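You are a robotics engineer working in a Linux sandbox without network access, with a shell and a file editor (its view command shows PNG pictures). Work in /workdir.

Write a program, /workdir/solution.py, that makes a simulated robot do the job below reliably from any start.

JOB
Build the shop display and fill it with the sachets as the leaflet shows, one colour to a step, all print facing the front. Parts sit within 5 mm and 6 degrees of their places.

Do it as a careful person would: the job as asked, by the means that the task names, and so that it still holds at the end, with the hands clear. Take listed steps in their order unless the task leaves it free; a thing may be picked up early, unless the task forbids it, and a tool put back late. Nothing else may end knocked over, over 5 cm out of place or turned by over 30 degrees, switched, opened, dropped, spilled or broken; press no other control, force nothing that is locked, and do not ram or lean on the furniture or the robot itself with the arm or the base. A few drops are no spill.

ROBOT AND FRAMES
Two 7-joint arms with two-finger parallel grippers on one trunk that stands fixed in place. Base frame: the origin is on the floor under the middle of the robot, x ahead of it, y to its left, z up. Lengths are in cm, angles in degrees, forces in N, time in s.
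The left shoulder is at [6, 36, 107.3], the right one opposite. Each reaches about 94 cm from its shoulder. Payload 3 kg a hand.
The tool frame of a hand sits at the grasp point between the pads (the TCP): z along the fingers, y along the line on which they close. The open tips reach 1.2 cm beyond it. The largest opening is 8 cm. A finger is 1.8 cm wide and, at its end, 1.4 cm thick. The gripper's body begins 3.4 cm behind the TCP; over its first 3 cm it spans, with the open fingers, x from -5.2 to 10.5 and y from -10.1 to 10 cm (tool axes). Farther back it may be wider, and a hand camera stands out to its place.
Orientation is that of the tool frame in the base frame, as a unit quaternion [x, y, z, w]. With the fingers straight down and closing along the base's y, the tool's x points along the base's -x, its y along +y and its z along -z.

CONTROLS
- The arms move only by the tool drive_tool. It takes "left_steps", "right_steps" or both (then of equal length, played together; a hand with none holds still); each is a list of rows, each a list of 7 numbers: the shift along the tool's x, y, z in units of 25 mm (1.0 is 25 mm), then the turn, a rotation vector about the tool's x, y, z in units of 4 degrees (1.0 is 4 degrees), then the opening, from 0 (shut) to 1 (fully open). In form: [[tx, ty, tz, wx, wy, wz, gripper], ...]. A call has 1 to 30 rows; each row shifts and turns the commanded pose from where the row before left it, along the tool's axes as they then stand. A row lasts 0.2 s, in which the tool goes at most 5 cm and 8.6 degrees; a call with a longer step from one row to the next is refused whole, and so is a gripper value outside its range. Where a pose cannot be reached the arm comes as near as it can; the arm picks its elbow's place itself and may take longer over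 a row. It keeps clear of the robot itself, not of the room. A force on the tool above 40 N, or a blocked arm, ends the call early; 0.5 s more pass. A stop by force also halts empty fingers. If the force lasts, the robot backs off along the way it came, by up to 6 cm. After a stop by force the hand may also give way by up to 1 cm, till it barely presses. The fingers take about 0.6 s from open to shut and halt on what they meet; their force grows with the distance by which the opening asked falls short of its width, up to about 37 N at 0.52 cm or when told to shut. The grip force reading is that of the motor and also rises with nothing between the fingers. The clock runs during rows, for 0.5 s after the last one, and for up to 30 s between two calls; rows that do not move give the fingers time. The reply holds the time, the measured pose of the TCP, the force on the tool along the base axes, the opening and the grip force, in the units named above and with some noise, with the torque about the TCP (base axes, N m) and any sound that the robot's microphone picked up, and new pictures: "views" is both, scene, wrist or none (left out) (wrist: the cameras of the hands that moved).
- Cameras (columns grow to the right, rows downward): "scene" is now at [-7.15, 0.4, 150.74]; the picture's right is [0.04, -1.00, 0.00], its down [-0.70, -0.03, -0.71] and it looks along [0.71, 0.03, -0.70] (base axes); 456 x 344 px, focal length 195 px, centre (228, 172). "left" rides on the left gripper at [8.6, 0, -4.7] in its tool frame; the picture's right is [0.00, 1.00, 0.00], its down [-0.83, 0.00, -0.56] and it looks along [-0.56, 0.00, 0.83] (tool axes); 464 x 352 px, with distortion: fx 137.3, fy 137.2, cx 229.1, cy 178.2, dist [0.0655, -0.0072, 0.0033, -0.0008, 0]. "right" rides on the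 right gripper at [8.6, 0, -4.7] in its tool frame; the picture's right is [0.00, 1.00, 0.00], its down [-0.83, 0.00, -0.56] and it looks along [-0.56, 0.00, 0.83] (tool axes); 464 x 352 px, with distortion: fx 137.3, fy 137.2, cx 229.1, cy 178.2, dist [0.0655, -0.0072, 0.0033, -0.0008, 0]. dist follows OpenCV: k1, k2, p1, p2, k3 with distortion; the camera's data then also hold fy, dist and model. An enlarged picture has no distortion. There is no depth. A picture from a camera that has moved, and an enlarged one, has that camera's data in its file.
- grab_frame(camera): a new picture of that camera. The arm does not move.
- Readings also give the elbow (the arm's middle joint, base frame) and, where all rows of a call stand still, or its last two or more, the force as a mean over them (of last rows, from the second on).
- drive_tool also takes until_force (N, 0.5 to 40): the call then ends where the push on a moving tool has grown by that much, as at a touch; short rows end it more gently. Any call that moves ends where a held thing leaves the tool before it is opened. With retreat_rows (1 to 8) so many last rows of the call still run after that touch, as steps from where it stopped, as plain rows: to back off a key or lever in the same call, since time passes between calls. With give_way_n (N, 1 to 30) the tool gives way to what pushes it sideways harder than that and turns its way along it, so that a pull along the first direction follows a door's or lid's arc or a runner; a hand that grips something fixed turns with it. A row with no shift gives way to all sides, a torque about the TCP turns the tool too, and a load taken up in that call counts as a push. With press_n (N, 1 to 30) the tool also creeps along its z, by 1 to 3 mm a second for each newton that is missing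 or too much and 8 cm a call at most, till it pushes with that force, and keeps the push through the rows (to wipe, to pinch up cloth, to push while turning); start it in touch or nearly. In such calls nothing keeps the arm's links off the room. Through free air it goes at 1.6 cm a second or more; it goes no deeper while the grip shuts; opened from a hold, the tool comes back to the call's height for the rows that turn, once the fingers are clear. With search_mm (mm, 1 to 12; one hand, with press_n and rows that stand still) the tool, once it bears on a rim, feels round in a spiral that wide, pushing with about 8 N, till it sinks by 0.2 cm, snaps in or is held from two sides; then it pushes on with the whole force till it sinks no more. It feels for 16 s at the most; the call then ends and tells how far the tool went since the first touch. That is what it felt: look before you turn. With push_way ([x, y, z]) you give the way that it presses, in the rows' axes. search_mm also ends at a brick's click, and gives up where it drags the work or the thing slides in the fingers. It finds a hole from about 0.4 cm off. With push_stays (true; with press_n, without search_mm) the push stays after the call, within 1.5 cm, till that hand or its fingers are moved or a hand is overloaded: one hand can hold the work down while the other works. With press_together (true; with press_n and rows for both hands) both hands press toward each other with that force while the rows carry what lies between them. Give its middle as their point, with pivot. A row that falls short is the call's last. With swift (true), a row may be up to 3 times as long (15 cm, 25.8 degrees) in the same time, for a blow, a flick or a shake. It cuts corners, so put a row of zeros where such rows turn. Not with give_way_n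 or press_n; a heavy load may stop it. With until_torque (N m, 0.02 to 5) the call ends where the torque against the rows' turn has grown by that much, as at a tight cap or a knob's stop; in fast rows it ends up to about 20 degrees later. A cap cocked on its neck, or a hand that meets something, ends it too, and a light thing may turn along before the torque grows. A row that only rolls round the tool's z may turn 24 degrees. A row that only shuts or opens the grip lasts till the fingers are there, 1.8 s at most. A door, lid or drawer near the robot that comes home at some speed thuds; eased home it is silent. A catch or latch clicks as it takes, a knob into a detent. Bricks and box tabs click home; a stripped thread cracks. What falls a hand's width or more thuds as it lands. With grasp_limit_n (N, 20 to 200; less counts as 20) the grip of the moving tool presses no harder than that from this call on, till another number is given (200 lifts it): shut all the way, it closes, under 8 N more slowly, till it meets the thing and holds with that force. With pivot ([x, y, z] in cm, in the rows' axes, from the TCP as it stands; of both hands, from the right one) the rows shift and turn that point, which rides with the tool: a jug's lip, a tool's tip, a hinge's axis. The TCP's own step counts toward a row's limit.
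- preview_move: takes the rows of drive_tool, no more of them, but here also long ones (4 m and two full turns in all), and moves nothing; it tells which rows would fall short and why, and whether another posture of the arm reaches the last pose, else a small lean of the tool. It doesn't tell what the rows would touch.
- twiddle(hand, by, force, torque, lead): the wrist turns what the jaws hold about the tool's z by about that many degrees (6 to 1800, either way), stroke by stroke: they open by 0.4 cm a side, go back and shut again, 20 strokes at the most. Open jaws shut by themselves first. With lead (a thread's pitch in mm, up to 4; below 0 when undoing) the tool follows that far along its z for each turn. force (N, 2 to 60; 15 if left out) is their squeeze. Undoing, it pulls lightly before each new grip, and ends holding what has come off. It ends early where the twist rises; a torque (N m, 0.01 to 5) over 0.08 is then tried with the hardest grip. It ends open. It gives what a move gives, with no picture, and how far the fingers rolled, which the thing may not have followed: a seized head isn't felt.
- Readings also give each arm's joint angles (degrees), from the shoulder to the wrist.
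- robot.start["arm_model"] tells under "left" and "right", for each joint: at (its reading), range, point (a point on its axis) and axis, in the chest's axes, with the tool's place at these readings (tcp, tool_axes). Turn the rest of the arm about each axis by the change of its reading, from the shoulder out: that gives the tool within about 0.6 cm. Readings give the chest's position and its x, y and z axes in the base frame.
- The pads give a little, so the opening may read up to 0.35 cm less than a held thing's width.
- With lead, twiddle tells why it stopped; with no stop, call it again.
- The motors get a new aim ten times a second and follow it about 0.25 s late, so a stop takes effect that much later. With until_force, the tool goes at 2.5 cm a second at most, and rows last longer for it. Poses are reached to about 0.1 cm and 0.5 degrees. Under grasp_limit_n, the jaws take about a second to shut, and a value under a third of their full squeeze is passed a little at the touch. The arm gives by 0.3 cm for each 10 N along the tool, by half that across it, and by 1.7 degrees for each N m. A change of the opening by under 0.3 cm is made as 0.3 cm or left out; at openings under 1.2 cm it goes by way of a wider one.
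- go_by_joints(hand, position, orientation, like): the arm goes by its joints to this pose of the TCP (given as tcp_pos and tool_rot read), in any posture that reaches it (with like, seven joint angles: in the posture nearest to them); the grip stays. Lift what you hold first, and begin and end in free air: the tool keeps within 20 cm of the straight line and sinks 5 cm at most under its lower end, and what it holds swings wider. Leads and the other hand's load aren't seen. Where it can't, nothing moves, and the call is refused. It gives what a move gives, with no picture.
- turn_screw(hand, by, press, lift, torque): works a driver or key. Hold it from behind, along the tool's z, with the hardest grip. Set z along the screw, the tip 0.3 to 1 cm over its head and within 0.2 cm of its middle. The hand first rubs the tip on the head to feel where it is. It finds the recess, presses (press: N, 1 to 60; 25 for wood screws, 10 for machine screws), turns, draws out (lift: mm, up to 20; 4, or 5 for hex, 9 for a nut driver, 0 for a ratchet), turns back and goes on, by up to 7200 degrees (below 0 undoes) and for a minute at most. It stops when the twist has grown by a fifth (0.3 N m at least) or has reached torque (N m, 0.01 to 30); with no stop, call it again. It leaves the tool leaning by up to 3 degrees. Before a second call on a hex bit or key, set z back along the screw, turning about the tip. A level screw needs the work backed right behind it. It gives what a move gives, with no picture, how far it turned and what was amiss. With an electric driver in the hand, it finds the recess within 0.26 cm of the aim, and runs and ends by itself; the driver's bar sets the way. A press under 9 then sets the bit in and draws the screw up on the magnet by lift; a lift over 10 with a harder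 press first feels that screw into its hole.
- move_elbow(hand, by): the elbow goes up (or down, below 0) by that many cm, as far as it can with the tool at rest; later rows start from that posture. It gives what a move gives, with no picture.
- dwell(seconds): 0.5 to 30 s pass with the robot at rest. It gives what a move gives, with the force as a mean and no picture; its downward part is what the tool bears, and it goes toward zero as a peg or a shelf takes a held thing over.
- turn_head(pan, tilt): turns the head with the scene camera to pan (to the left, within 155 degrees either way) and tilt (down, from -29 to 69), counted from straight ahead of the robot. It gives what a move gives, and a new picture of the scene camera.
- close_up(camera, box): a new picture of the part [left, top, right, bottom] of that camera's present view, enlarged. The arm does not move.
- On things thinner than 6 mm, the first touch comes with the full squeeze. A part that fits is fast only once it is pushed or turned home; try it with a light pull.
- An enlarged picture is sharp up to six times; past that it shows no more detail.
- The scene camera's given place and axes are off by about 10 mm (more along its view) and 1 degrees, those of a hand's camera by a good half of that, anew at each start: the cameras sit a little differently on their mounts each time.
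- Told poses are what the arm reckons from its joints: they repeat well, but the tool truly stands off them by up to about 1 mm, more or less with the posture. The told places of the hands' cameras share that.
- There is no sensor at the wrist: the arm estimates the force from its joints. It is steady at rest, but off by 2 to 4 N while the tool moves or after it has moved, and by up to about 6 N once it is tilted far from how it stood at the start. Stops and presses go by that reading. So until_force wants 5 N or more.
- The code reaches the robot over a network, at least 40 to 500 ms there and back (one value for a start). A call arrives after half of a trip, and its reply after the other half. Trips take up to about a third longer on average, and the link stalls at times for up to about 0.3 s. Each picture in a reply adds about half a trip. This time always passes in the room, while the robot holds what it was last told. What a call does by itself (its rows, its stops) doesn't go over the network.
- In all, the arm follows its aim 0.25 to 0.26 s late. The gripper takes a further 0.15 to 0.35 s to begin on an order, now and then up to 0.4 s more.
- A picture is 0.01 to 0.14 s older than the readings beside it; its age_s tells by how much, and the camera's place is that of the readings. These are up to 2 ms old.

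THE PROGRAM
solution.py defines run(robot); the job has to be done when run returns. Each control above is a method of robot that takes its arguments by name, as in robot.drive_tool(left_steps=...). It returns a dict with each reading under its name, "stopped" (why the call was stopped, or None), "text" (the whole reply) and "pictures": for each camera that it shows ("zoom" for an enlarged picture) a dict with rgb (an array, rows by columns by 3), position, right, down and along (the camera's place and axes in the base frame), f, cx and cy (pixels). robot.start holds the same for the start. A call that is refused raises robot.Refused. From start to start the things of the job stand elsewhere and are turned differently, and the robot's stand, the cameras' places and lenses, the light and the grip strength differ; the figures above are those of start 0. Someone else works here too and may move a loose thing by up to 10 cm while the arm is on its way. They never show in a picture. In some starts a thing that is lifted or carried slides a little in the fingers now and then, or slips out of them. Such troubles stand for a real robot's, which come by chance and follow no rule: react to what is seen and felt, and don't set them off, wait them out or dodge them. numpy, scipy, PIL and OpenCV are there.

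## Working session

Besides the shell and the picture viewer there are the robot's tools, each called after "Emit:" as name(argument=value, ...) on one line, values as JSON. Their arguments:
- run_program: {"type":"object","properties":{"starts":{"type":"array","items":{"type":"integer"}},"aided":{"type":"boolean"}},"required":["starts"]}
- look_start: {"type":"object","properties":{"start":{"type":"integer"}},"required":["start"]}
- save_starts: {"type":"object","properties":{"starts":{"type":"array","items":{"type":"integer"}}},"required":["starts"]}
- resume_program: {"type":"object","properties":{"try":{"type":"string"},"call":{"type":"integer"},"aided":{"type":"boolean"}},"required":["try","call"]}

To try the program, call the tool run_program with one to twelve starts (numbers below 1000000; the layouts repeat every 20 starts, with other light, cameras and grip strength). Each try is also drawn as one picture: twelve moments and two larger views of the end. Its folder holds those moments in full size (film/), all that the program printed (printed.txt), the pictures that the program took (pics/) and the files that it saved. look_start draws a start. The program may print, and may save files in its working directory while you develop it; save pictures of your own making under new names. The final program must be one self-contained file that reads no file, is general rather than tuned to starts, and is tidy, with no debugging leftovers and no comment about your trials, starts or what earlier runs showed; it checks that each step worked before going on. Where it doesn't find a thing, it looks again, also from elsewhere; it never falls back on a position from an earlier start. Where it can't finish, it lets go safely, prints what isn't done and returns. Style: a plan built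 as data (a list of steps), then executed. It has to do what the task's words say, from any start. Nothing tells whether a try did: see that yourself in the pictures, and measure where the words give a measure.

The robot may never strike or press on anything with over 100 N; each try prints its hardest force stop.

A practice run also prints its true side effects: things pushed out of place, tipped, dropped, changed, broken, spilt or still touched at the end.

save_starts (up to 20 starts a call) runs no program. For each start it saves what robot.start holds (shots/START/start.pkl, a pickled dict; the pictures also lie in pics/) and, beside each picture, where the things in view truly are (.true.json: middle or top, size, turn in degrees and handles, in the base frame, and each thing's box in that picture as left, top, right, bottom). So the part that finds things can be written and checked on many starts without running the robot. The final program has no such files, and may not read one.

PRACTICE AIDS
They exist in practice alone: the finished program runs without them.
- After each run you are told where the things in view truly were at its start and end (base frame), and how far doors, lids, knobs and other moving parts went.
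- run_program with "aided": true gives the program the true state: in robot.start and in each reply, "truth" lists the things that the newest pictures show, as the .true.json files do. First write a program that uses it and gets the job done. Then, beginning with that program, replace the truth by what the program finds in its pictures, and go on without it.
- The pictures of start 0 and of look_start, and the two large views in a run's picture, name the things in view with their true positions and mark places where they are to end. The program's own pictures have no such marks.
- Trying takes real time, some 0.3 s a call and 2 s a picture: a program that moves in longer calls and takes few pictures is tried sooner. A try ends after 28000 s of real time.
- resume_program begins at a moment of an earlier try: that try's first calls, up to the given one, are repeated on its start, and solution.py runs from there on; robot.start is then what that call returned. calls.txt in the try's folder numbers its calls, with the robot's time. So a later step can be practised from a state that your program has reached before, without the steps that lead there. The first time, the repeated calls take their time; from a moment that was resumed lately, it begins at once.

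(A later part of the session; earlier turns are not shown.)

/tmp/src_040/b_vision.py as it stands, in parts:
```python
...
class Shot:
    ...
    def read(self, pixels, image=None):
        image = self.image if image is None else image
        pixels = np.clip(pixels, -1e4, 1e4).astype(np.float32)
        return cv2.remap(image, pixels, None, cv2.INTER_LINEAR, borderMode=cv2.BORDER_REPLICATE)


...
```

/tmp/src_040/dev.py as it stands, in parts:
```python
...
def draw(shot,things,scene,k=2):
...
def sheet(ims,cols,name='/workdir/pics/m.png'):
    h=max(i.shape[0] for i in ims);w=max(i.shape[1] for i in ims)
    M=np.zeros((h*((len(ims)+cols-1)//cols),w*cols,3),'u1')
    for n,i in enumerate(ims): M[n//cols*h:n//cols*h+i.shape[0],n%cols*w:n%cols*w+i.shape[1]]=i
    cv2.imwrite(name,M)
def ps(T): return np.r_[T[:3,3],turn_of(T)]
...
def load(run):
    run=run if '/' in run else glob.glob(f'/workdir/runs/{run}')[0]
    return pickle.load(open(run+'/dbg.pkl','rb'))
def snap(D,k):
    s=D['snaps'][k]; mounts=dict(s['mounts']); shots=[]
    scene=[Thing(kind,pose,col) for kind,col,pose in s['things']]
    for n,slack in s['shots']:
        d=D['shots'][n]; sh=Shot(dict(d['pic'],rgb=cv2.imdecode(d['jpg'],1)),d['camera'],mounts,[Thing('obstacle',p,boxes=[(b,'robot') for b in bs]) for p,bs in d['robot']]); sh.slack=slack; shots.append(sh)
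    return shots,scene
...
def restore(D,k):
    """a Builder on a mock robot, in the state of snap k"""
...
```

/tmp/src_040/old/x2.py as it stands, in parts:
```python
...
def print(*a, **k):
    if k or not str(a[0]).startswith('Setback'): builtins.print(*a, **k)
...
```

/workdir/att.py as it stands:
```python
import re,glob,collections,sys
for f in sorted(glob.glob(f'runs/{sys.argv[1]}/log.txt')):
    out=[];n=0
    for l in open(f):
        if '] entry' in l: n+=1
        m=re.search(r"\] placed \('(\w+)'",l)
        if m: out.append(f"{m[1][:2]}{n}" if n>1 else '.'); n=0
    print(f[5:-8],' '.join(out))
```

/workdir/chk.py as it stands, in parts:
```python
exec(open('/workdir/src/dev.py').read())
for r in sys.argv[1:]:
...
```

```bash
cd /workdir; python3 att.py '046*'; for d in runs/046*; do echo $d $(grep -E "SQUARE|BEFORE" $d/log.txt | cut -d']' -f2-); done; grep -n "STEP\|TROUBLE" runs/046_start618/log.txt | tail -14; awk '/set in rail 5/,0' runs/046_start618/log.txt | cut -c1-220 | head -70
```

```text
046_start504 . . . . . . . . . . . sa2 . . . . . he3 . .
046_start506 . . . . . . . . . . . . . . . . . he3 . .
046_start601 . . . . . . . . . . . . . . . . . . . .
046_start602 . . . . . . . . . . . . . . . . . . . .
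046_start604 . . . . . . . . . . . . . . . sa2 . he6 . .
046_start606 . . . . . . . . . . . . . . . . . he4 ta3 .
046_start607 . . . . . . . . . . . . . . . sa2 . he2 . .
046_start609 . . . . . . . . . . . . . . . . . . . .
046_start610 . . . . . . . . . . . . . . . . . . . .
046_start613 . . . . . . . . . . . . . . . . . . . .
046_start615 . . . . . . . . . . . . . . . . . he2 . .
046_start618 . . . . . .
runs/046_start504 BEFORE TILT [1.8840998999549223, 1.590700459771127] SQUARE [2 2] SQUARE [ 0.38 -0.03]
runs/046_start506 SQUARE [2 2] SQUARE [0.55 0.16]
runs/046_start601 SQUARE [0.89 0.11]
runs/046_start602 SQUARE [0.25 0.07]
runs/046_start604 SQUARE [1.42 2.16] SQUARE [-0.25 -0.17]
runs/046_start606 SQUARE [1.66 0.33] SQUARE [ 0.98 -0.18]
runs/046_start607 SQUARE [0.83 0.14]
runs/046_start609 SQUARE [0.96 0.2 ]
runs/046_start610 SQUARE [0.17 0.35]
runs/046_start613 SQUARE [0.91 0.08]
runs/046_start615 SQUARE [0.22 0.58]
runs/046_start618
91:[177 c91 s19] TROUBLE the side does not hang in the hand as it should
126:[244 c122 s24] STEP 8 set in the right side
157:[286 c144 s28] STEP 9 set in rail 1
187:[333 c166 s32] STEP 10 set in rail 2
217:[375 c188 s36] STEP 11 set in rail 3
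245:[414 c208 s40] STEP 12 set in rail 4
273:[454 c228 s44] STEP 13 set in rail 5
328:[556 c284 s49] TROUBLE the rail slipped out of the fingers
347:[589 c307 s51] TROUBLE no hand gets hold of the rail as it lies
350:[614 c309 s52] TROUBLE no hand gets hold of the rail as it lies
351:[614 c309 s53] TROUBLE no hand gets hold of the rail as it lies
352:[614 c309 s54] TROUBLE no hand gets hold of the rail as it lies
353:[614 c309 s55] TROUBLE no hand gets hold of the rail as it lies
354:[614 c309 s56] TROUBLE no hand gets hold of the rail as it lies
[454 c228 s44] STEP 13 set in rail 5
[454 c229 s45] preview {'every row is in reach': ''}
[454 c229 s45] grip rail left 4.01 (1, 0, 1.35, 0.42, 0.47) [   0.     -7.7     2.67 -116.4   116.4    20.53] 20.0 3.8
[454 c230 s45] preview {'every row is in reach': ''}
[466 c231 s45]   mv r [ 52. -62. 104.] err [0.03 0.02 0.08] 0.3 F [1.5 0.  1.9] w 8.01 q [-22  -1  -7 125   0  56 -29]
[466 c232 s45] preview {'every row is in reach': ''}
[472 c233 s45]   mv l [75.61 30.14 79.49] err [ 0.03  0.03 -0.16] 0.4 F [1.1 1.6 0.3] w 3.77 q [  5  43  -1 105  -3  11   8]
[472 c234 s45] look rail True 0.98 68.91 
[474 c235 s46]   mv l [75.63 30.2  79.49] err [ 0.01 -0.02 -0.15] 0.3 F [1.1 1.5 0.3] w 3.77 q [  5  43  -1 105  -3  11   8]
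[476 c236 s46]   mv l [77.17 30.2  75.27] err [ 0.01  0.01 -0.17] 0.3 F [-0.7  2.  -0.1] w 3.77 q [ 5 51 -1 98 -3 10  8]
[478 c237 s46]   mv l [77.17 30.2  75.27] err [-0.    0.01 -0.14] 0.3 F [-0.5  1.8 -0.5] w 2.16 q [ 5 51 -1 99 -3 10  8]
[480 c238 s46]   mv l [77.17 30.2  77.77] err [-0.04  0.01 -0.08] 0.3 F [ 0.7  1.1 -2.6] w 2.16 q [  5  47  -1 100  -3  11   8]
[480 c239 s46] preview {'every row is in reach': ''}
[486 c240 s46]   mv l [53.   13.59 95.85] err [-0.01  0.05 -0.05] 0.3 F [-0.8  1.4 -2. ] w 2.16 q [ 14   4  11 131   0  44  -4]
[486 c241 s46] preview {'every row is in reach': ''}
[492 c242 s46]   mv r [ 51.3  -10.53 107.8 ] err [-0.03  0.09  0.  ] 0.1 F [-2.2 -0.7  1.6] w 8.01 q [ 10 -12  14 135  27  43 -62]
[492 c244 s46] inspect rail [83.62 43.62 43.62 83.62] 0.9 [  -0.     -7.8     2.68 -116.3   116.3    20.69] 
[492 c245 s47] preview {'every row is in reach': ''}
[499 c246 s47]   mv l [53.   13.59 95.85] err [ 0.01  0.06 -0.06] 0.5 F [1.2 1.2 0.1] w 2.16 q [   7    4   17  131   -1   44 -163]
[499 c247 s47] preview {'every row is in reach': ''}
[502 c248 s47]   mv r [ 38.6   -5.93 107.66] err [ 0.09  0.01 -0.  ] 0.1 F [-0.4 -1.1 -0.8] w 8.01 q [ 17 -28  22 149  33  42 -53]
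[502 c250 s47] inspect rail [73.99 34.   34.   73.99] 0.75 [  -0.     -7.87    2.63 -116.47  116.47   20.42] 
[502 c251 s48] preview {'every row is in reach': ''}
[510 c252 s48]   mv r [ 52. -62. 104.] err [ 0.04  0.02 -0.02] 0.2 F [0.5 0.5 1.6] w 8.01 q [-24  -1  -4 125   0  56 -29]
[510 c253 s48] preview {'every row is in reach': ''}
[510 c254 s48] preview {'right hand would fall short': 'row 8 (row 8: the arm would meet the other arm; short by 1.2 cm and 0.0 degrees; no clear posture reaches the last pose from here; it does with the tool turned by [
[510 c255 s48] preview {'right hand would fall short': 'row 10 (row 10: the arm would meet the other arm; short by 1.2 cm and 0.0 degrees; no clear posture reaches the last pose from here; it does with the tool turned by
[510 c256 s48] preview {'right hand would fall short': 'row 10 (row 10: the arm would meet the other arm; short by 1.2 cm and 0.0 degrees; no clear posture reaches the last pose from here; it does with the tool turned by
[510 c257 s48] preview {'right hand would fall short': 'row 11 (row 11: the arm would meet the other arm; short by 1.2 cm and 0.0 degrees; no clear posture reaches the last pose from here; it does with the tool turned by
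[510 c258 s48] preview {'every row is in reach': ''}
[510 c259 s48] preview {'every row is in reach': ''}
[510 c259 s48] handover rail True 2.2 [   0.      7.5     2.7   127.28 -127.28    0.  ] [ 45.57  13.06  95.91  12.95 164.84  61.74] 41.09 44.71 47
[510 c260 s48] preview {'every row is in reach': ''}
[522 c261 s48]   mv l [45.57 13.06 95.91] err [-0.02  0.01  0.  ] 0.7 F [ 1.1  1.5 -1.2] w 2.16 q [ 25   7  17 128 -36  74  53]
[523 c262 s48]   mv l [45.57 13.06 95.91] err [-0.01  0.02 -0.01] 0.3 F [-0.3  2.5 -2.9] w 2.16 q [ 25   7  17 128 -36  74  53]
[523 c263 s48] preview {'every row is in reach': ''}
[530 c264 s48]   mv r [62.05 -0.54 97.  ] err [-0.01 -0.04 -0.01] 0.3 F [ 0.7 -0.2  1.6] w 4.21 q [  2  28  23 102  41  56   0]
[533 c265 s48]   mv r [62.05  9.46 97.  ] err [-0.    0.06 -0.05] 0.3 F [ 2.  -0.2 -0.2] w 4.21 q [11 36 24 91 38 52  8]
[535 c268 s49]   mv r [61.51 10.83 95.67] err [-0.07  0.04 -0.01] 0.2 F [ 1.6  0.5 -0.1] w 4.21 q [12 38 24 91 38 50  8]
[538 c269 s49]   mv r [60.31 14.14 92.12] err [-0.06  0.01 -0.02] 0.2 F [ 0.4  2.5 -0.2] w 4.21 q [16 42 24 89 38 46  8]
[540 c270 s49]   mv r [60.31 14.14 92.12] err [-0.04 -0.01 -0.01] 0.2 F [ 0.5  2.4 -0.1] w 2.16 q [16 42 24 89 38 46  8]
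[542 c271 s49]   mv l [45.57 13.07 95.9 ] err [-0.01  0.01 -0.  ] 0.3 F [-0.1  0.4  0.3] w 4.16 q [ 25   7  17 128 -36  74  53]
[543 c272 s49]   mv l [ 44.7   17.88 101.93] err [ 0.66 -5.85 -4.82] 0.3 F [ 1.1  2.5 -1.9] w 4.16 q [ 25   6  18 127 -35  76  53] EXTRA {'left hand out of reach, approached as far as the arm can': 'row 3 (row 3: the arm
[543 c273 s49] preview {'left hand would fall short': 'row 1, 2, 3, 4 (row 1: the arm would meet the other arm; short by 6.9 cm and 0.0 degrees; another posture of the arm reaches the last pose)'}
[543 c274 s49] preview {'left hand would fall short': 'row 1, 2 (row 1: the arm would meet the other arm; short by 6.9 cm and 0.0 degrees; another posture of the arm reaches the last pose)'}
[543 c275 s49] preview {'left hand would fall short': 'row 1, 2 (row 1: the arm would meet the other arm; short by 6.9 cm and 0.0 degrees; another posture of the arm reaches the last pose)'}
[543 c276 s49] preview {'left hand would fall short': 'row 1, 2 (row 1: the arm would meet the other arm; short by 6.9 cm and 0.0 degrees; another posture of the arm reaches the last pose)'}
[543 c277 s49] preview {'left hand would fall short': 'row 1, 2 (row 1: the arm would meet the other arm; short by 6.0 cm and 0.0 degrees; another posture of the arm reaches the last pose)'}
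[543 c278 s49] preview {'left hand would fall short': 'row 1, 2 (row 1: the arm would meet the other arm; short by 6.0 cm and 0.0 degrees; another posture of the arm reaches the last pose)'}
[543 c279 s49] preview {'left hand would fall short': 'row 1 (row 1: the arm would meet the other arm; short by 3.0 cm and 0.0 degrees; another posture of the arm reaches the last pose)'}
[543 c280 s49] preview {'left hand would fall short': 'row 1 (row 1: the arm would meet the other arm; short by 3.0 cm and 0.0 degrees; another posture of the arm reaches the last pose)'}
[548 c281 s49]   mv l [ 40.36  12.03 112.  ] err [  5.    0.  -14.9] 0.0 F [ 1.2  2.4 -1.8] w 4.16 q [ 25   6  18 127 -35  76  53] EXTRA {'left hand out of reach, approached as far as the arm can': 'row 1 (row 1: the arm
[551 c282 s49] unwound left [-11.9  -1.5 -17.5 125.1  -0.4  56.2 -29.3]
[551 c283 s49] preview {'every row is in reach': ''}
[556 c284 s49]   mv r [71.59  0.09 86.8 ] err [-2.71  3.38  5.32] 23.8 F [-1.   0.8  0.3] w 0.0 q [ 18  44  15  77   0  57 -38] STOP row 15 (right hand): the held thing left the tool
[556 c284 s49] TROUBLE the rail slipped out of the fingers
[556 c285 s50] preview {'every row is in reach': ''}
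[563 c286 s50]   mv r [ 52. -62. 104.] err [-0.06  0.04  0.01] 0.2 F [-1.   2.6 -0.3] w 0.0 q [-17  -1 -12 125   0  56 -29]
[563 c287 s50] preview {'every row is in reach': ''}
[569 c288 s50]   mv r [ 55.17 -12.15 103.17] err [0.07 0.06 0.02] 0.3 F [ 0.6 -1.6  0.5] w 8.01 q [  6  -1  20 127  -4  45  29]
[569 c290 s50] preview {'every row is in reach': ''}
[572 c291 s50]   mv r [ 65.17 -17.15 103.17] err [ 0.06 -0.07  0.02] 0.3 F [-1.8  0.1  0.3] w 8.01 q [  3  11  15 112  -7  49  22]
[572 c293 s50] preview {'every row is in reach': ''}
[576 c294 s50]   mv r [ 72.17  -8.15 103.17] err [ 0.01 -0.01 -0.03] 0.3 F [-1.6 -0.2  1.3] w 8.01 q [ 10  28  15  87 -12  58  30]
[576 c296 s50] preview {'every row is in reach': ''}
[579 c297 s50]   mv r [ 72.17   1.85 103.17] err [ 0.09  0.04 -0.04] 0.1 F [ 0.2 -1.8  1.4] w 8.01 q [ 20  39  15  70 -15  65  37]
[579 c299 s50] preview {'every row is in reach': ''}
[582 c300 s50]   mv r [ 65.17  10.85 103.17] err [ 0.06  0.04 -0.02] 0.1 F [-0.7 -3.3  0. ] w 8.01 q [ 28  37  16  72 -16  65  46]
[582 c302 s50] preview {'every row is in reach': ''}
[586 c303 s50]   mv r [ 55.17   5.85 103.17] err [ 0.03  0.04 -0.03] 0.1 F [ 1.2 -0.9  0.2] w 8.01 q [ 24  16  18 105 -13  53  49]
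```

View /workdir/runs/046_start618/film.png

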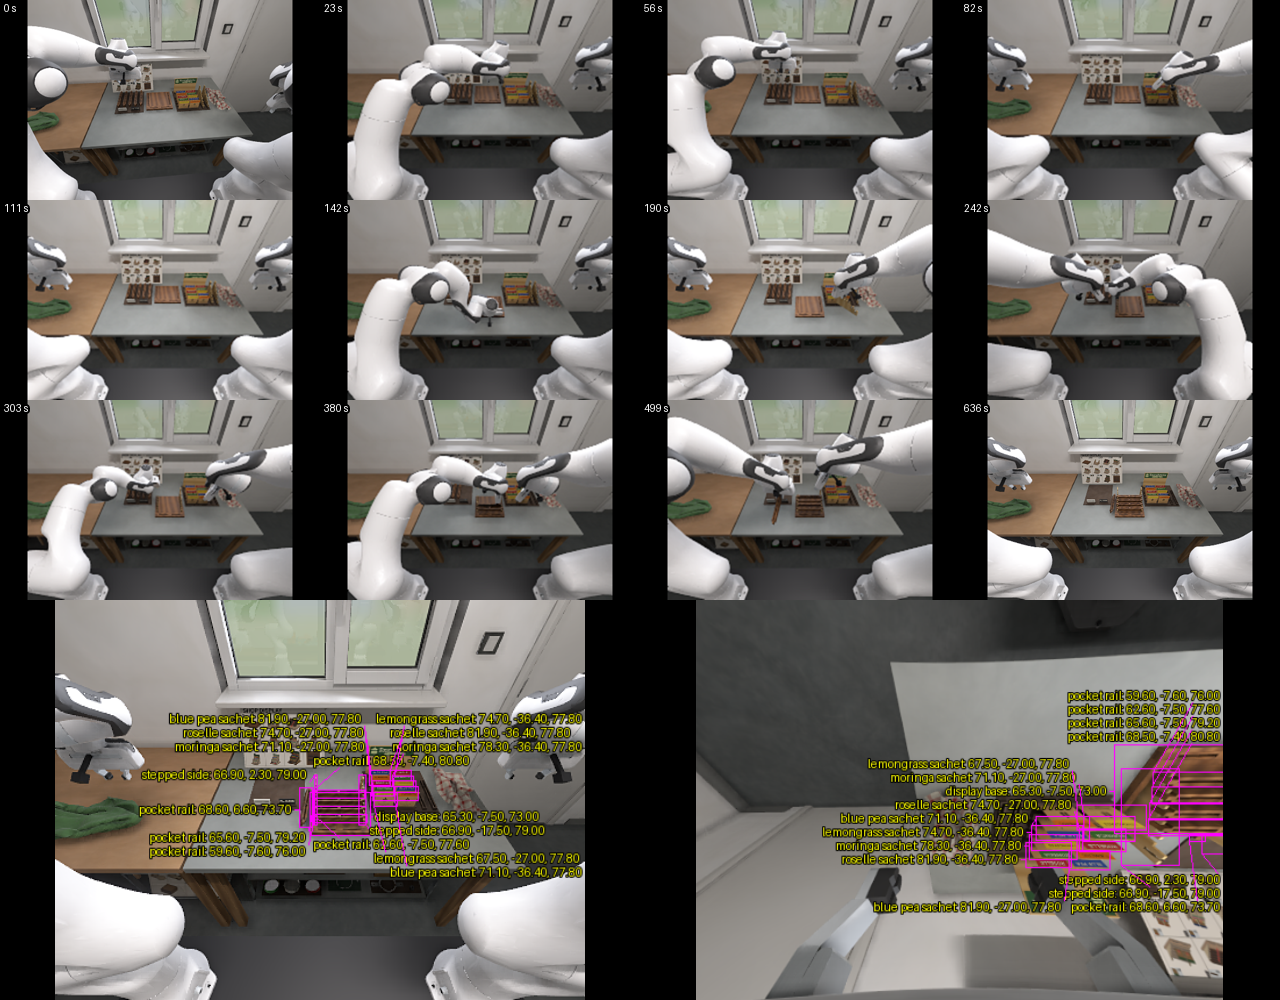

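```bash
cd /workdir && sed -n 1,404p src/g_builder.py
```

```text
# ---------------------------------------------------------------------------- handling things


TRIES = 7


class Builder(Finder):
    """Slides the carriers, takes up the parts and sets them into the display."""

    def slide(self, arm, carrier, place):
        """Slides the base (by fingertips set in its front slots) or the rack (by an empty holder)."""
        self.park(arm.partner)
        for _ in range(5):
            self.locate(arm, carrier)
            way = place - carrier.pose[:3, 3]
            if abs(way[0]) < 1.5 and abs(way[1]) < 3:
                return
            if carrier is self.base:
                arm.opening, hold = OPEN, shift(TAG_X, 0, 1.6) @ turn(y=-28) @ shift(0.9, 0, TIP) @ DOWN
            else:
                arm.opening, hold = 3.0, shift(-4, RACK_SIDES[0][1], 2.1) @ DOWN
            self.travel(arm, shift(-1, 0, 3.5) @ carrier.pose @ hold)
            if not self.follow([self.cameras.shoot(arm.name, outline(carrier))], carrier):
                continue
            touch, way = carrier.pose @ hold, place - carrier.pose[:3, 3]
            if carrier is self.base:
                arm.move(shift(z=1) @ touch, shift(z=-0.4) @ touch, step=0.3, until_force=8)
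                start, pressing = arm.aim, dict(press_n=10, push_way=(-arm.aim[2, :3]).tolist())
                if arm.move(*[start] * 6, shift(*1.65 * unit(way)) @ start, step=0.07, **pressing):  # eases it loose
                    arm.move(shift(*way) @ start, step=0.4, **pressing)
                arm.aim = arm.pose
            else:
                arm.move(shift(z=2) @ touch, touch, step=0.5, until_force=8)
                arm.set_opening(0.0)
                arm.move(shift(*way) @ arm.aim, step=0.7)
                arm.set_opening(3.0)
            for thing in self.group(carrier):
                thing.pose = shift(*(arm.pose - touch)[:2, 3]) @ thing.pose
            arm.glide(shift(-0.5, 0, 3) @ arm.aim)
        raise Trouble(f"the {carrier} does not slide")

    def draw_base_near(self):
        """Slides the base toward the robot till both hands reach its back with the fingers straight down."""
        start, best = self.base.pose, None
        beside = min(self.rails, key=lambda rail: rail.pose[1, 3])
        for angle in range(-16, 17, 2):
            way, clearances = np.zeros(3), []
            while (self.right.stretch(self.base.pose @ shift(HEADER_X, 0, 31) @ DOWN) > 68
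                   or self.base.pose[0, 3] > max(beside.pose[0, 3] - 11.5, 54)):
                way += carry(turn(z=angle), (-1, 0, 0))
                self.base.pose = shift(*way) @ start
                clearances.append(min(1.5, *(clearance(self.base, t) for t in [self.rack, self.tray] + self.rails)))
            self.base.pose = start
            rating = np.mean(clearances + [0]) + min(clearances + [9]) - 0.003 * abs(angle)
            if best is None or rating > best[0]:
                best = rating, way
        self.slide(self.left, self.base, start[:3, 3] + best[1])

    def draw_rack_near(self):
        """Slides the emptied rack toward the robot if the header in it is out of reach."""
        beyond = self.right.stretch(self.rack.pose @ self.holders[self.header][1] @ shift(z=24) @ DOWN) - 70.5
        if beyond > 0:
            if self.rack_home is None:
                self.rack_home = self.rack.pose[:3, 3]
            self.slide(self.right, self.rack, self.rack.pose[:3, 3] - (beyond + 2, 0.5, 0))

    def slide_rack_back(self):
        if self.rack_home is not None:
            self.slide(self.right, self.rack, self.rack_home)

    # ------------------------------------------------------------------------ taking up

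    def grip_in_holder(self, part):
        """The grip for a part in its holder: round it as it leans, then upright so that it does not bind."""
        if part.kind == "sachet":
            return self.grip_for_sachet(part)
        arm, tool, opening, width = {
            "side": (self.right, shift(3.1, 0, 8.6) @ turn(y=-12) @ DOWN, 2.2, 0.6),
            "header": (self.right, shift(z=16.8) @ turn(z=90) @ DOWN, 3.0, 0.4),
            "tag": (self.left, shift(z=3.3) @ turn(y=-23) @ DOWN, OPEN, 7.0)}[part.kind]
        carrier, seat = self.seats[part]
        way_in = [shift(z=4.5) @ part.pose @ tool, shift(z=1) @ part.pose @ tool, carrier.pose @ seat @ tool]
        return Grip(arm, way_in, opening, (width, width), inverse(tool), (0, 0, 3.2))

    def grip_for_sachet(self, part):
        """The fingers go round the sachet's top and tip it forward as far as the header behind asks for."""
        arm, entries = self.right, []
        uphill = turn_of(self.seats[part][1])[0] / 15  # toward the upper corner, if it stands askew
        leans, fingers = (2, 7, 11, 13, 15, 17, 19, 22), ((0, 1.9), (0.35, 1.9), (-0.35, 1.9), (0.6, 2.3), (1.2, 3.6))
        for aside, lean, (ahead, opening) in itertools.product((uphill, 2, -2), leans, fingers):
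            tool = shift(y=aside) @ SACHET_GRIP
            entry = self.leaned(part, lean) @ tool
            entry[:3, 3] = carry(part.pose, tool[:3, 3] - (ahead, 0, 0))
            free = min(self.path_room(arm, [shift(z=z) @ entry for z in (0, 1, 4)], opening),
                       self.jaw_room(part, entry, opening))
            cost = 0.002 * lean + 0.02 * abs(ahead) + 0.15 * abs(aside - uphill)
            entries.append((min(free, 0.45) - cost, entry, opening, tool))
        free, entry, opening, tool = max(entries, key=lambda each: each[0])
        for lean in np.arange(2, 7, 0.5):
            sachet = self.leaned(part, lean)
            if clearance(hand_at(sachet @ tool, 0.4), self.header) > 0.05:
                break
        dlog("sachet grip", free, lean_of(entry), opening, lean, tool[1, 3])  #D
        way_in = [shift(z=4.5) @ entry, entry, sachet @ tool]
        return Grip(arm, way_in, opening, (0.3, 0.3), inverse(tool), 2.8 * sachet[:3, 2], free=free)

    def stroke(self, start, end, opening):
        """Lets the right hand's fingertips down at one pose, and pushes gently to another."""
        arm = self.right
        arm.opening = opening
        self.travel(arm, shift(z=3) @ start)
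        arm.move(start, step=0.5, until_force=7)
        if gap(arm.pose, start)[0] < 0.3:
            arm.move(end, end, step=0.2)
        arm.glide(shift(z=0.5) @ start, shift(z=3) @ start, step=0.7)

    def make_room_in_rack(self, part):
        """Tips a sachet and the one before it forward, if they lean back, with a corner of the fingertips."""
        corner_to_tool = turn(z=yaw_of(self.rack.pose)) @ turn(y=-22) @ DOWN @ shift(-0.9, 0, -TIP)
        for sachet in self.neighbours(part):
            seat = self.rack.pose @ self.seats[sachet][1]
            if sachet.pose[0, 3] < part.pose[0, 3] + 1 and carry(inverse(seat) @ sachet.pose, (0, 0, 10))[0] > -0.2:
                start, end = carry(sachet.pose, (0.5, 0, 10.05)), carry(seat, (-0.5, 0, 9.8))
                self.stroke(shift(*start) @ corner_to_tool, shift(*end) @ corner_to_tool, 1.9)
                sachet.pose = self.leaned(sachet, 4.5)

    def neighbours(self, part):
        """A sachet in the rack and those right before and behind it, from the front."""
        return [each for each in self.in_rack() if gap(self.holders[each][1], self.holders[part][1])[0] < 4]

    def can_insert(self, arm, part, tool, width, place, margin=0.15):
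        """Whether a hand that holds a part in this way gets it to its place."""
        pose = self.goal(place) @ tool
        strain = max(arm.strain(pose), arm.strain(shift(z=8) @ pose))
        if lean_of(pose) > (74 if part.kind == "tag" else 48) - 20 * margin or strain > 1.015 - 0.1 * margin:
            return False
        others = [thing for thing in self.scene if thing is not part and thing.kind != "sachet"]
        hands = [hand_at(shift(z=z) @ pose, min(width + 1, OPEN)) for z in (0, 4)]
        return all(room(hand, others) > margin for hand in hands) and all(
            clearance(hands[0], sachet) > margin - 0.65 for sachet in self.sachets if sachet in self.seats)

    def grip_loose(self, part, place):
        """The best grip for a part that lies about: one that inserts it, or else one to hand it over from."""
        pinches = pinches_of(part)
        useful = {arm: [p for p in pinches if self.can_insert(arm, part, p.tool, p.width, place)] for arm in self.arms}
        takers = {arm: [p for p in useful[arm.partner] if not p.shallow][:40] for arm in self.arms}
        options = []
        for pinch in pinches:
            toward_upright = np.sign((part.pose @ pinch.tool)[2, 1])
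            for skew in (0, 15, 30, 42, 52) if pinch.width < 1 else (0,):
                pose = part.pose @ pinch.skewed(skew * toward_upright)
                if lean_of(pose) < 100:
                    cost = pinch.cost + (lean_of(pose) / 60) ** 2 + (skew / 30) ** 2
                    options.append((cost, pinch, skew, pose))
        found = []
        for cost, pinch, skew, pose in sorted(options, key=lambda option: option[0]):
            if len(found) >= 8 and cost > sorted(each[0] for each in found)[7]:
                break
            back = -(part.pose @ pinch.tool)[:3, 2]
            onto_table = 0.3 if pinch.shallow else 0  # the fingertips are to touch what the plate lies on
            way = [shift(*distance * back) @ pose for distance in (onto_table, 1, 2.5, 4.5)]
            deeper = shift(*-onto_table * back)
            for arm in self.arms:
                strain = max(arm.strain(way[0]), arm.strain(way[-1]))
                if strain > 1:
                    continue
                openings = [min(pinch.span(skew) + slack, OPEN) for slack in (1.6, 0.8)]
                above = [shift(z=z) @ way[-1] for z in (3, 7, 12)]
                free, opening = max((min(self.path_room(arm, way + above, each), self.jaw_room(part, pose, each)), each)
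                                    for each in openings)
                if free < 0.04:
                    continue
                tool = inverse(part.pose) @ deeper @ part.pose @ pinch.tool
                handovers = 0 if pinch in useful[arm] else 1 if any(
                    hands_apart(tool, pinch.width, p.tool, p.width) for p in takers[arm]) else 2
                grip = Grip(arm, [way[-1], deeper @ pose], opening, (pinch.width, pinch.span(skew)), inverse(tool),
                            ready=not (handovers or skew or part in self.unread))
                found.append((cost + 2.5 * handovers + 3 * max(0.5 - free, 0) + 0.3 * strain ** 4, grip))
                grip.note = (handovers, skew, pinch.depth, round(free, 2), round(strain, 2))  #D
        for cost, grip in sorted(found, key=lambda each: each[0])[:20]:
            if self.route(grip.arm, grip.way_in[0], grip.way_in[1:]):
                dlog("grip", part, grip.arm.name, cost, grip.note, ps(inverse(grip.in_hand)), lean_of(grip.way_in[0]), grip.opening)  #D
                return grip
        raise Trouble(f"no hand gets hold of the {part} as it lies")

    def look_at_part(self, arm, part):
        """Makes sure from close by that a part is still there."""
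        shots = [self.cameras.shoot(arm.name, outline(part), 6.0 if part in self.seats else 3.0)]
        if part in self.seats:
            there = self.follow(shots, self.seats[part][0])
            if there and part.kind == "sachet":
                self.find_leans(shots, self.neighbours(part))
            there = there and support(shots, part, self.scene) > 0.3
        else:
            fit(shots, [part], [Play([part], 0.4 * FLAT, shift(*part.centre))], self.scene, (0.35, 0.15, 0.08))
            there = evidence(shots, part, self.scene) > -3
        dlog("look", part, there, support(shots, part, self.scene), evidence(shots, part, self.scene), dtruth(part))  #D
        dsnap("look")  #D
        if not there and part not in self.seats:
            raise Lost(part, "is not where it was")
        if not there:
            self.locate(arm, self.seats[part][0])

    def way_out(self, arm):
        """The shift that frees a loose part best from what it lies among."""
        across = arm.pose[:3, 1]
        options = []
        ways = (np.array([0, 0, 1.0]), unit((0, 0, 1) - across[2] * across), -arm.pose[:3, 2])
        for way, length in itertools.product(ways, (2.5, 5.5, 10)):
            moves = [way * each for each in np.arange(1, length + 0.1, 1.5)]
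            moves += [way * length + (0, 0, z) for z in (2, 5, 9)]
            cramp = sum(max(0.3 - self.path_room(arm, [shift(*move) @ arm.pose]), 0) for move in moves)
            options.append((cramp + 0.01 * length - 0.05 * way[2], way * length))
        return min(options, key=lambda option: option[0])[1]

    def pick(self, part, place):
        """Takes up a part. Returns the arm that holds it, and whether it is ready to go straight to its place."""
        seated = part in self.seats
        grip = self.grip_in_holder(part) if seated else self.grip_loose(part, place)
        arm, planned = grip.arm, part.pose
        if grip.ready and lean_of(grip.way_in[0]) < 30 and np.linalg.norm(part.centre - self.base.centre) > 14:
            self.watch(arm.partner, self.goal(place) @ inverse(grip.in_hand))
        else:
            self.park(arm.partner)
        arm.opening = grip.opening
        self.travel(arm, grip.way_in[0])
        self.look_at_part(arm, part)
        if seated:
            grip = self.grip_in_holder(part)
            if grip.free < 0.05:
                self.make_room_in_rack(part)
                self.travel(arm, grip.way_in[0])
                self.look_at_part(arm, part)
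                grip = self.grip_in_holder(part)
        else:
            grip.way_in = [part.pose @ inverse(planned) @ pose for pose in grip.way_in]
            self.shaken |= any(clearance(part, sachet) < 5 for sachet in self.in_rack())
        arm.opening = grip.opening
        if gap(arm.pose, grip.way_in[0])[0] > 3:
            self.travel(arm, grip.way_in[0])
        arm.glide(grip.way_in[0])
        arm.move(*grip.way_in[1:], step=0.5, angle=3, until_force=9)
        arrived = gap(arm.pose, grip.way_in[-1])[0] < 0.5
        if arrived:
            arm.set_opening(0.0)
        if not arrived or not max(grip.widths[0] - 0.4, EMPTY) < arm.width < grip.widths[1] + 0.25:
            arm.set_opening(grip.opening)
            arm.move(*grip.way_in[-2::-1], step=1.0)
            arm.glide(shift(z=5) @ arm.aim)
            if part in self.in_rack():
                self.shaken = True
                raise Trouble(f"the {part} was not caught by the fingers")
            if seated:
                self.locate(arm, self.seats[part][0])
            raise Lost(part, "was not caught by the fingers")
        miss = inverse(arm.pose) @ grip.way_in[-1]
        arm.held, arm.in_hand = part, shift(miss[0, 3], 0, miss[2, 3]) @ turn(y=turn_of(miss)[1]) @ grip.in_hand
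        arm.stands_at(arm.pose)
        if seated:
            self.draw_out(grip)
        else:
            arm.move(shift(*self.way_out(arm)) @ arm.aim, step=0.5)
        return arm, grip.ready

    def draw_out(self, grip):
        """Lifts the held part out of its holder; if it binds there, sets it down again."""
        arm, part = grip.arm, grip.arm.held
        seat, start, force, width = self.seats.pop(part), arm.aim, min(arm.force[2], 0), arm.width
        arm.move(shift(*grip.way_out) @ start, step=0.5)
        dlog("drawn", part, arm.force[2] - force, arm.width - width)  #D
        if arm.force[2] < force - 5 or arm.width > width + 0.055:
            arm.move(start, step=0.3)
            arm.held, self.seats[part] = None, seat
            arm.set_opening(grip.opening)
            arm.glide(shift(z=5) @ start)
            self.locate(arm, seat[0])
            raise Trouble(f"the {part} binds in its holder")

    def fit_load(self, arm, shots, reach):
        """Finds how the held part has slid and turned between the pads."""
        if reach:
            seek(shots, Play([arm.held], reach * np.array([0.5, 0, 0.5, 0, 6, 0]), arm.pose), self.scene, 2.5 * reach)
        fit(shots, [arm.held], [Play([arm.held], (0.3, 0, 0.3, 0, 3, 0), arm.pose)], self.scene, (0.35, 0.15, 0.08))
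        return evidence(shots, arm.held, self.scene), inverse(arm.pose) @ arm.held.pose

    def beside_display(self, side):
        """A place over which a part can be handled without its falling into the display."""
        return 53, self.base.pose[1, 3] + 21 * side

    def show(self, arm, pose):
        """Fits the held part as the other hand's camera sees it. Returns the evidence for each of its flips."""
        part, results, ratings = arm.held, [], []
        self.hover(arm, pose)
        self.view(arm.partner, part.centre, 70 * arm.side, 62, 36, 22)
        shots = [self.cameras.shoot(each.name, outline(part), 8) for each in self.arms]
        for swing in (0, 15, -15, 30, -30, 45, -45, 60, -60, 80, -80):
            for flip in part.flips():
                part.pose = arm.pose @ turn(y=swing) @ arm.in_hand @ flip
                rating, in_hand = self.fit_load(arm, shots, 1.5)
                results.append((rating, in_hand @ inverse(flip), support(shots, part, self.scene)))
            _, in_hand, share = max(results, key=lambda result: result[0])
            if share > 0.65:
                break
        for flip in part.flips():
            part.pose = arm.pose @ in_hand @ flip
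            ratings.append(evidence(shots, part, self.scene) + self.lettering(shots, part))
        arm.in_hand = in_hand
        arm.stands_at(arm.pose)
        dlog("inspect", part, np.array(ratings), share, ps(inverse(arm.in_hand)), dtruth(part))  #D
        dsnap("inspect")  #D
        return np.array(ratings)

    def inspect(self, arm):
        """Shows the held part from two sides, and its likely front if need be, to learn how it sits in the hand."""
        part = arm.held
        self.park(arm.partner)
        if arm.wound_up():
            self.park(arm)
        facing = shift(*self.beside_display(arm.side), TABLE + 13 + part.radius) @ turn(z=70 * arm.side)
        poses = {(lean, yaw): facing @ turn(y=lean) @ turn(z=-yaw * arm.side) @ DOWN
                 for lean in (0, 70) for yaw in range(0, 280, 20)}
        ratings = self.show(arm, poses[0, 100]) + self.show(arm, poses[0, 260])
        ratings[0] += 0 if part in self.unread else 10
        if part.kind != "rail" and (ratings > ratings.max() - 6).sum() > 1:
            front, to_camera = -(arm.in_hand @ part.flips()[ratings.argmax()])[:, 0], (facing @ turn(y=-62))[:, 2]
            best = max(poses.values(), key=lambda pose: pose @ front @ to_camera - arm.strain(pose) ** 6)
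            ratings += self.show(arm, best)
        arm.in_hand = arm.in_hand @ part.flips()[ratings.argmax()]
        arm.stands_at(arm.pose)
        self.unread.discard(part)
        self.park(arm.partner)

    def meeting(self, giver, tool):
        """A pose for the giving hand at which the other hand reaches the part with its tool placed so."""
        taker, to_taker = giver.partner, giver.in_hand @ tool
        options = []
        rotations = Rotation.random(1500, random_state=0).as_rotvec(degrees=True)
        for (spot, cost), rotation in itertools.product(((self.beside_display(1), 0), ((54, 0), 0.3)), rotations):
            pose = shift(*spot, TABLE + 22) @ turn(*rotation) @ shift(*-to_taker[:3, 3] / 2)
            pair = (giver, pose), (taker, pose @ to_taker)
            if max(lean_of(each) for _, each in pair) < 100:
                crossing = sum(arm.side * each[1, 2] for arm, each in pair)
                strain = max(arm.strain(each) for arm, each in pair)
                options.append((cost + strain + 5 * max(strain - 0.85, 0) + 0.25 * crossing, pose))
        for _, pose in sorted(options, key=lambda option: option[0])[:6]:
            for rise in range(0, 24, 2):
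                giving = shift(z=rise) @ pose
                taking = [giving @ to_taker @ shift(z=-back) for back in (7, 0)]
                others = [thing for thing in self.scene if thing is not giver.held]
                if min(self.path_room(giver, [giving]), *(room(hand_at(each, OPEN), others) for each in taking)) > 2:
                    break
            aside = shift(y=10 * taker.side) @ taking[0]
            if self.route(giver, giving) and self.route(taker, aside, taking):
                return giving
        return None

    def lay_down(self, arm):
        """Sets the held part on the bare table in front, and lets go of it."""
        self.hover(arm, shift(-7) @ shift(*self.beside_display(arm.side), TABLE + 3) @ turn(z=-90 * arm.side) @ DOWN)
        arm.move(shift(z=-room(arm.held, []) - 0.3) @ arm.aim, step=0.4, until_force=8)
        arm.held = None
        arm.set_opening(OPEN)
        arm.move(shift(z=8) @ arm.aim)

    def next_grip(self, giver, place):
        """The other hand's pinch, one that inserts the part or else leaves room for that, and the giver's pose."""
        part, taker = giver.held, giver.partner
        pinches = [pinch for pinch in pinches_of(part) if not pinch.shallow]
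        useful = {arm: [p for p in pinches if self.can_insert(arm, part, p.tool, p.width, place)] for arm in self.arms}
        passing = (pinch for pinch in pinches
                   if any(hands_apart(pinch.tool, pinch.width, p.tool, p.width) for p in useful[giver][:5]))
        possible = (pinch for pinch in itertools.chain(useful[taker], passing)
                    if hands_apart(inverse(giver.in_hand), giver.width, pinch.tool, pinch.width, margin=0.4))
        for pinch in itertools.islice(possible, 12):
            giving = self.meeting(giver, pinch.tool)
            if giving is not None:
                dlog("handover", part, pinch in useful[taker], pinch.width, ps(pinch.tool), ps(giving), lean_of(giving), lean_of(giving @ giver.in_hand @ pinch.tool), len(useful[taker]))  #D
                return pinch, giving
        return None, None

    def hand_over(self, giver, place):
        """Passes the held part to the other hand; where that cannot be done, lays it down to be taken anew."""
        part, taker = giver.held, giver.partner
        self.park(taker)
        pinch, giving = self.next_grip(giver, place)
        if not pinch:
            self.lay_down(giver)
            raise Lost(part, "cannot be passed to the other hand")
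        self.travel(giver, giving)
        taker.opening = min(pinch.width + 2, OPEN)
        self.travel(taker, shift(y=10 * taker.side) @ part.pose @ pinch.tool @ shift(z=-7))
        taker.glide(part.pose @ pinch.tool @ shift(z=-7), step=1.5)
        giver.in_hand = self.fit_load(giver, [self.cameras.shoot(arm.name, outline(part)) for arm in self.arms], 0)[1]
        dsnap("handover")  #D
        target = part.pose @ pinch.tool
        taker.glide(target @ shift(z=-5), step=1.0)
        taker.move(target, target, step=0.5, until_force=10)
        if gap(taker.pose, target)[0] < 0.5:
            taker.set_opening(0.0)
        if max(pinch.width - 0.4, EMPTY) < taker.width < pinch.width + 0.25:
            taker.held, taker.in_hand, giver.held = part, inverse(pinch.tool), None
        leaving = giver if taker.held else taker
```

```bash
cd /workdir && sed -n 340,350p runs/046_start618/log.txt | cut -c1-250; cat > /tmp/e.py <<'E'
exec(open('/workdir/src/dev.py').read())
D=load('046_start618'); j=restore(D,51)
shots,scene=snap(D,50)
print(len(shots),[ (k,D['snaps'][k]['tag']) for k in range(48,54)])
part=[r for r in j.rails if r not in j.built.values()][0]
print(ps(part.pose),part.centre, ps(j.base.pose), ps(j.tray.pose), j.tray.low,j.tray.high, j.base.low,j.base.high)
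print([ (ps(t.pose)) for t in j.tags],[(ps(k.pose),k.low,k.high) for k in j.keep_out])
sheet([draw(s,[scene[j.scene.index(part)]],scene,1) for s in shots[-4:]],2)
E
python3 /tmp/e.py; for s in 604 606 504 506 607 615; do echo == $s; awk '/set in the header/,/slide the rack back/' runs/046_start$s/log.txt | grep -E "entry|seat |inhand" | cut -c1-170; done
```

```text
[582 c300 s50]   mv r [ 65.17  10.85 103.17] err [ 0.06  0.04 -0.02] 0.1 F [-0.7 -3.3  0. ] w 8.01 q [ 28  37  16  72 -16  65  46]
[582 c302 s50] preview {'every row is in reach': ''}
[586 c303 s50]   mv r [ 55.17   5.85 103.17] err [ 0.03  0.04 -0.03] 0.1 F [ 1.2 -0.9  0.2] w 8.01 q [ 24  16  18 105 -13  53  49]
[586 c305 s50] preview {'every row is in reach': ''}
[589 c306 s50]   mv r [ 63.17  -3.15 103.17] err [-0.02  0.02  0.  ] 0.1 F [ 0.4 -1.5  1.8] w 8.01 q [ 17  18  15 102 -11  53  37]
[589 c307 s50] follow base [0.94] [-0.21  0.01  0.    0.    0.    0.02] 
[589 c307 s50] search rail 426.07 0.95 [ 68.52   7.2   72.3   15.27 -17.04  83.34] 
[589 c307 s51] TROUBLE no hand gets hold of the rail as it lies
[589 c308 s52] preview {'every row is in reach': ''}
[614 c309 s52]   mv r [ 52. -62. 104.] err [-0.12  0.11 -0.06] 0.3 F [0.5 0.3 0.1] w 8.01 q [-14  -1 -15 125   0  56 -28]
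[614 c309 s52] TROUBLE no hand gets hold of the rail as it lies
7 [(48, 'handover'), (49, 'trouble'), (50, 'ring'), (51, 'trouble'), (52, 'trouble'), (53, 'trouble')]
[ 68.52   7.2   72.3   15.27 -17.04  83.34] [68.47  6.7  73.61] [65.21 -7.4  72.    0.    0.    0.03] [81.93 20.26 72.    0.    0.    0.46] [-14.5 -12.5   0. ] [14.5 12.5  1.8] [-11.75 -11.8    0.  ] [11.75 11.8   2.  ]
[array([69.7 , 25.68, 72.61,  0.  ,  0.6 ,  0.46]), array([69.81, 14.68, 72.6 , -0.  ,  0.33,  0.47])] [(array([82.  , 20.14, 72.  ,  0.  ,  0.  ,  0.41]), array([ 19., -28.,   0.]), array([30., 28., 26.]))]
== 604
[963 c555 s104] inhand [ 0.    0.13  0.12  0.02 -0.   -0.  ] [62, 60] [0.96, 0.81]  
[977 c558 s105] entry header 0 False 3.09 [ 0.07 -0.04 -0.02] [ 0.2 -1.  -1. ]
[980 c562 s105] inhand [ 0.    0.53  0.06  1.88 -0.   -0.  ] [68, 64] [0.98, 0.72]  
[995 c565 s106] entry header 0.12 False 3.55 [-0.01 -0.01  0.01] [ 0.3 -0.5 -2.2]
[998 c569 s106] inhand [ 0.   -0.32  0.   -1.07  0.   -0.  ] [65, 61] [0.97, 0.68]  
[1015 c572 s107] entry header 0.2 False 2.95 [-0.01  0.02 -0.03] [-0.2  4.2 -1.4]
[1018 c576 s107] inhand [ 0.   -1.58  0.07 -5.64 -0.    0.  ] [71, 67] [0.91, 0.84]  
[1041 c580 s108] entry header 0.3 True 2.28 [-0.02  0.13  0.04] [-0.4  7.1 13.2]
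[1043 c581 s108] seat [ 0.15  1.16  1.85 -0.2  -0.67  0.17] [-2.6  4.3  2.9]
[1048 c586 s108] inhand [ 0.   -2.19  0.19 -7.56 -0.   -0.  ] [62, 58] [0.89, 0.66]  
[1070 c590 s109] entry header 0.4 False 2.9 [-0.01  0.06 -0.04] [-1.4  3.1  0.5]
[1116 c615 s112] inhand [ 0.    0.12  0.2  -0.17  0.   -0.  ] [48, 46] [0.92, 0.0]  
[1134 c618 s113] entry header 0 True 1.27 [-0.03  0.12  0.07] [-0.5  1.1 -1.4]
[1136 c619 s113] seat [ 0.04  0.11  0.08  0.01 -0.09 -0.07] [-0.4  0.5  4.8]
== 606
[990 c571 s105] inhand [ 0.    0.31  0.04 -0.01 -0.   -0.  ] [69, 63] [0.93, 0.65]  
[1004 c574 s106] entry header 0 False 3.14 [-0.07 -0.03 -0.03] [-0.6  2.9  2.9]
[1009 c579 s106] inhand [-0.   -1.02  0.02 -3.55  0.    0.  ] [74, 70] [0.93, 0.73]  
[1025 c582 s107] entry header 0.12 False 2.91 [0.02 0.05 0.01] [-1.9  2.7  4.4]
[1028 c586 s107] inhand [ 0.   -1.48  0.09 -4.9   0.    0.  ] [71, 69] [0.91, 0.72]  
[1045 c589 s108] entry header 0.2 False 2.98 [-0.09  0.14  0.04] [-0.8  2.9  3. ]
[1048 c593 s108] inhand [ 0.   -1.2   0.07 -4.25  0.    0.  ] [58, 53] [0.88, 0.55]  
[1071 c597 s109] entry header 0.3 True 1.28 [-0.03  0.14  0.01] [ 0.5 -0.9 -0.2]
[1073 c598 s109] seat [ 0.03  0.09  0.05  0.04 -0.07  0.21] [-0.6 -1.2  4.2]
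== 504
[898 c543 s103] inhand [ 0.    0.09  0.2  -0.24 -0.   -0.  ] [17, 12] [1.0, 0.74]  
[914 c546 s104] entry header 0 False 2.87 [-0.    0.1   0.07] [-0.3  0.6  1.5]
[917 c550 s104] inhand [-0.   -1.55  0.21 -6.61  0.    0.  ] [6, 12] [0.87, 0.74]  
[932 c553 s105] entry header 0.12 False 3.35 [0.01 0.14 0.06] [-0.5  0.8  1.4]
[935 c557 s105] inhand [-0.   -1.21  0.03 -4.11 -0.    0.  ] [14, 12] [0.87, 0.71]  
[956 c561 s106] entry header 0.2 True 1.2 [-0.06  0.14  0.09] [ 1.  -1.3  0.1]
[958 c562 s106] seat [ 0.13  0.12  0.24  0.26 -0.14  0.24] [ 1.3 -1.4  8.1]
== 506
[1024 c609 s109] inhand [ 0.   -0.06  0.04  0.    0.   -0.  ] [52, 50] [0.98, 0.78]  
[1037 c612 s110] entry header 0 False 3.52 [-0.01 -0.   -0.07] [0.2 0.3 1.9]
[1040 c616 s110] inhand [-0.   -0.34 -0.01 -1.09  0.    0.  ] [57, 52] [0.98, 0.79]  
[1056 c619 s111] entry header 0.12 False 2.8 [0.01 0.04 0.02] [1.6 2.8 1.6]
[1061 c624 s111] inhand [ 0.   -1.69  0.14 -5.76  0.    0.  ] [53, 49] [0.92, 0.83]  
[1081 c628 s112] entry header 0.2 True 1.32 [ 0.  0. -0.] [2.5 0.3 1.3]
[1083 c629 s112] seat [ 0.03  0.06  0.02  0.12 -0.17  0.14] [ 2.9 -0.2  5. ]
== 607
[1013 c547 s105] inhand [-0.    0.13  0.1  -0.01  0.   -0.  ] [54, 50] [1.0, 0.73]  
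[1028 c550 s106] entry header 0 False 3.55 [-0.02  0.04 -0.04] [ 1.4 -0.6  0.5]
[1031 c554 s106] inhand [ 0.   -0.34  0.01 -0.87  0.   -0.  ] [60, 56] [1.0, 0.78]  
[1051 c558 s107] entry header 0.12 True 1.33 [-0.   -0.02  0.02] [ 1.3 -1.6 -0.3]
[1053 c559 s107] seat [0.06 0.02 0.08 0.02 0.02 0.1 ] [ 1.5 -0.4  2. ]
== 615
[946 c538 s102] inhand [ 0.   -0.08  0.   -0.08 -0.    0.  ] [55, 51] [1.0, 0.85]  
[959 c541 s103] entry header 0 False 3.44 [0.02 0.   0.01] [-0.5  0.5  0.4]
[962 c545 s103] inhand [ 0.   -0.25  0.06 -1.07  0.    0.  ] [52, 47] [0.93, 0.84]  
[982 c549 s104] entry header 0.12 True 1.31 [-0.   -0.01 -0.03] [-0.9  0.4  1.4]
[984 c550 s104] seat [ 0.07 -0.01  0.06 -0.18 -0.01 -0.07] [-0.6  0.5  7.9]
```

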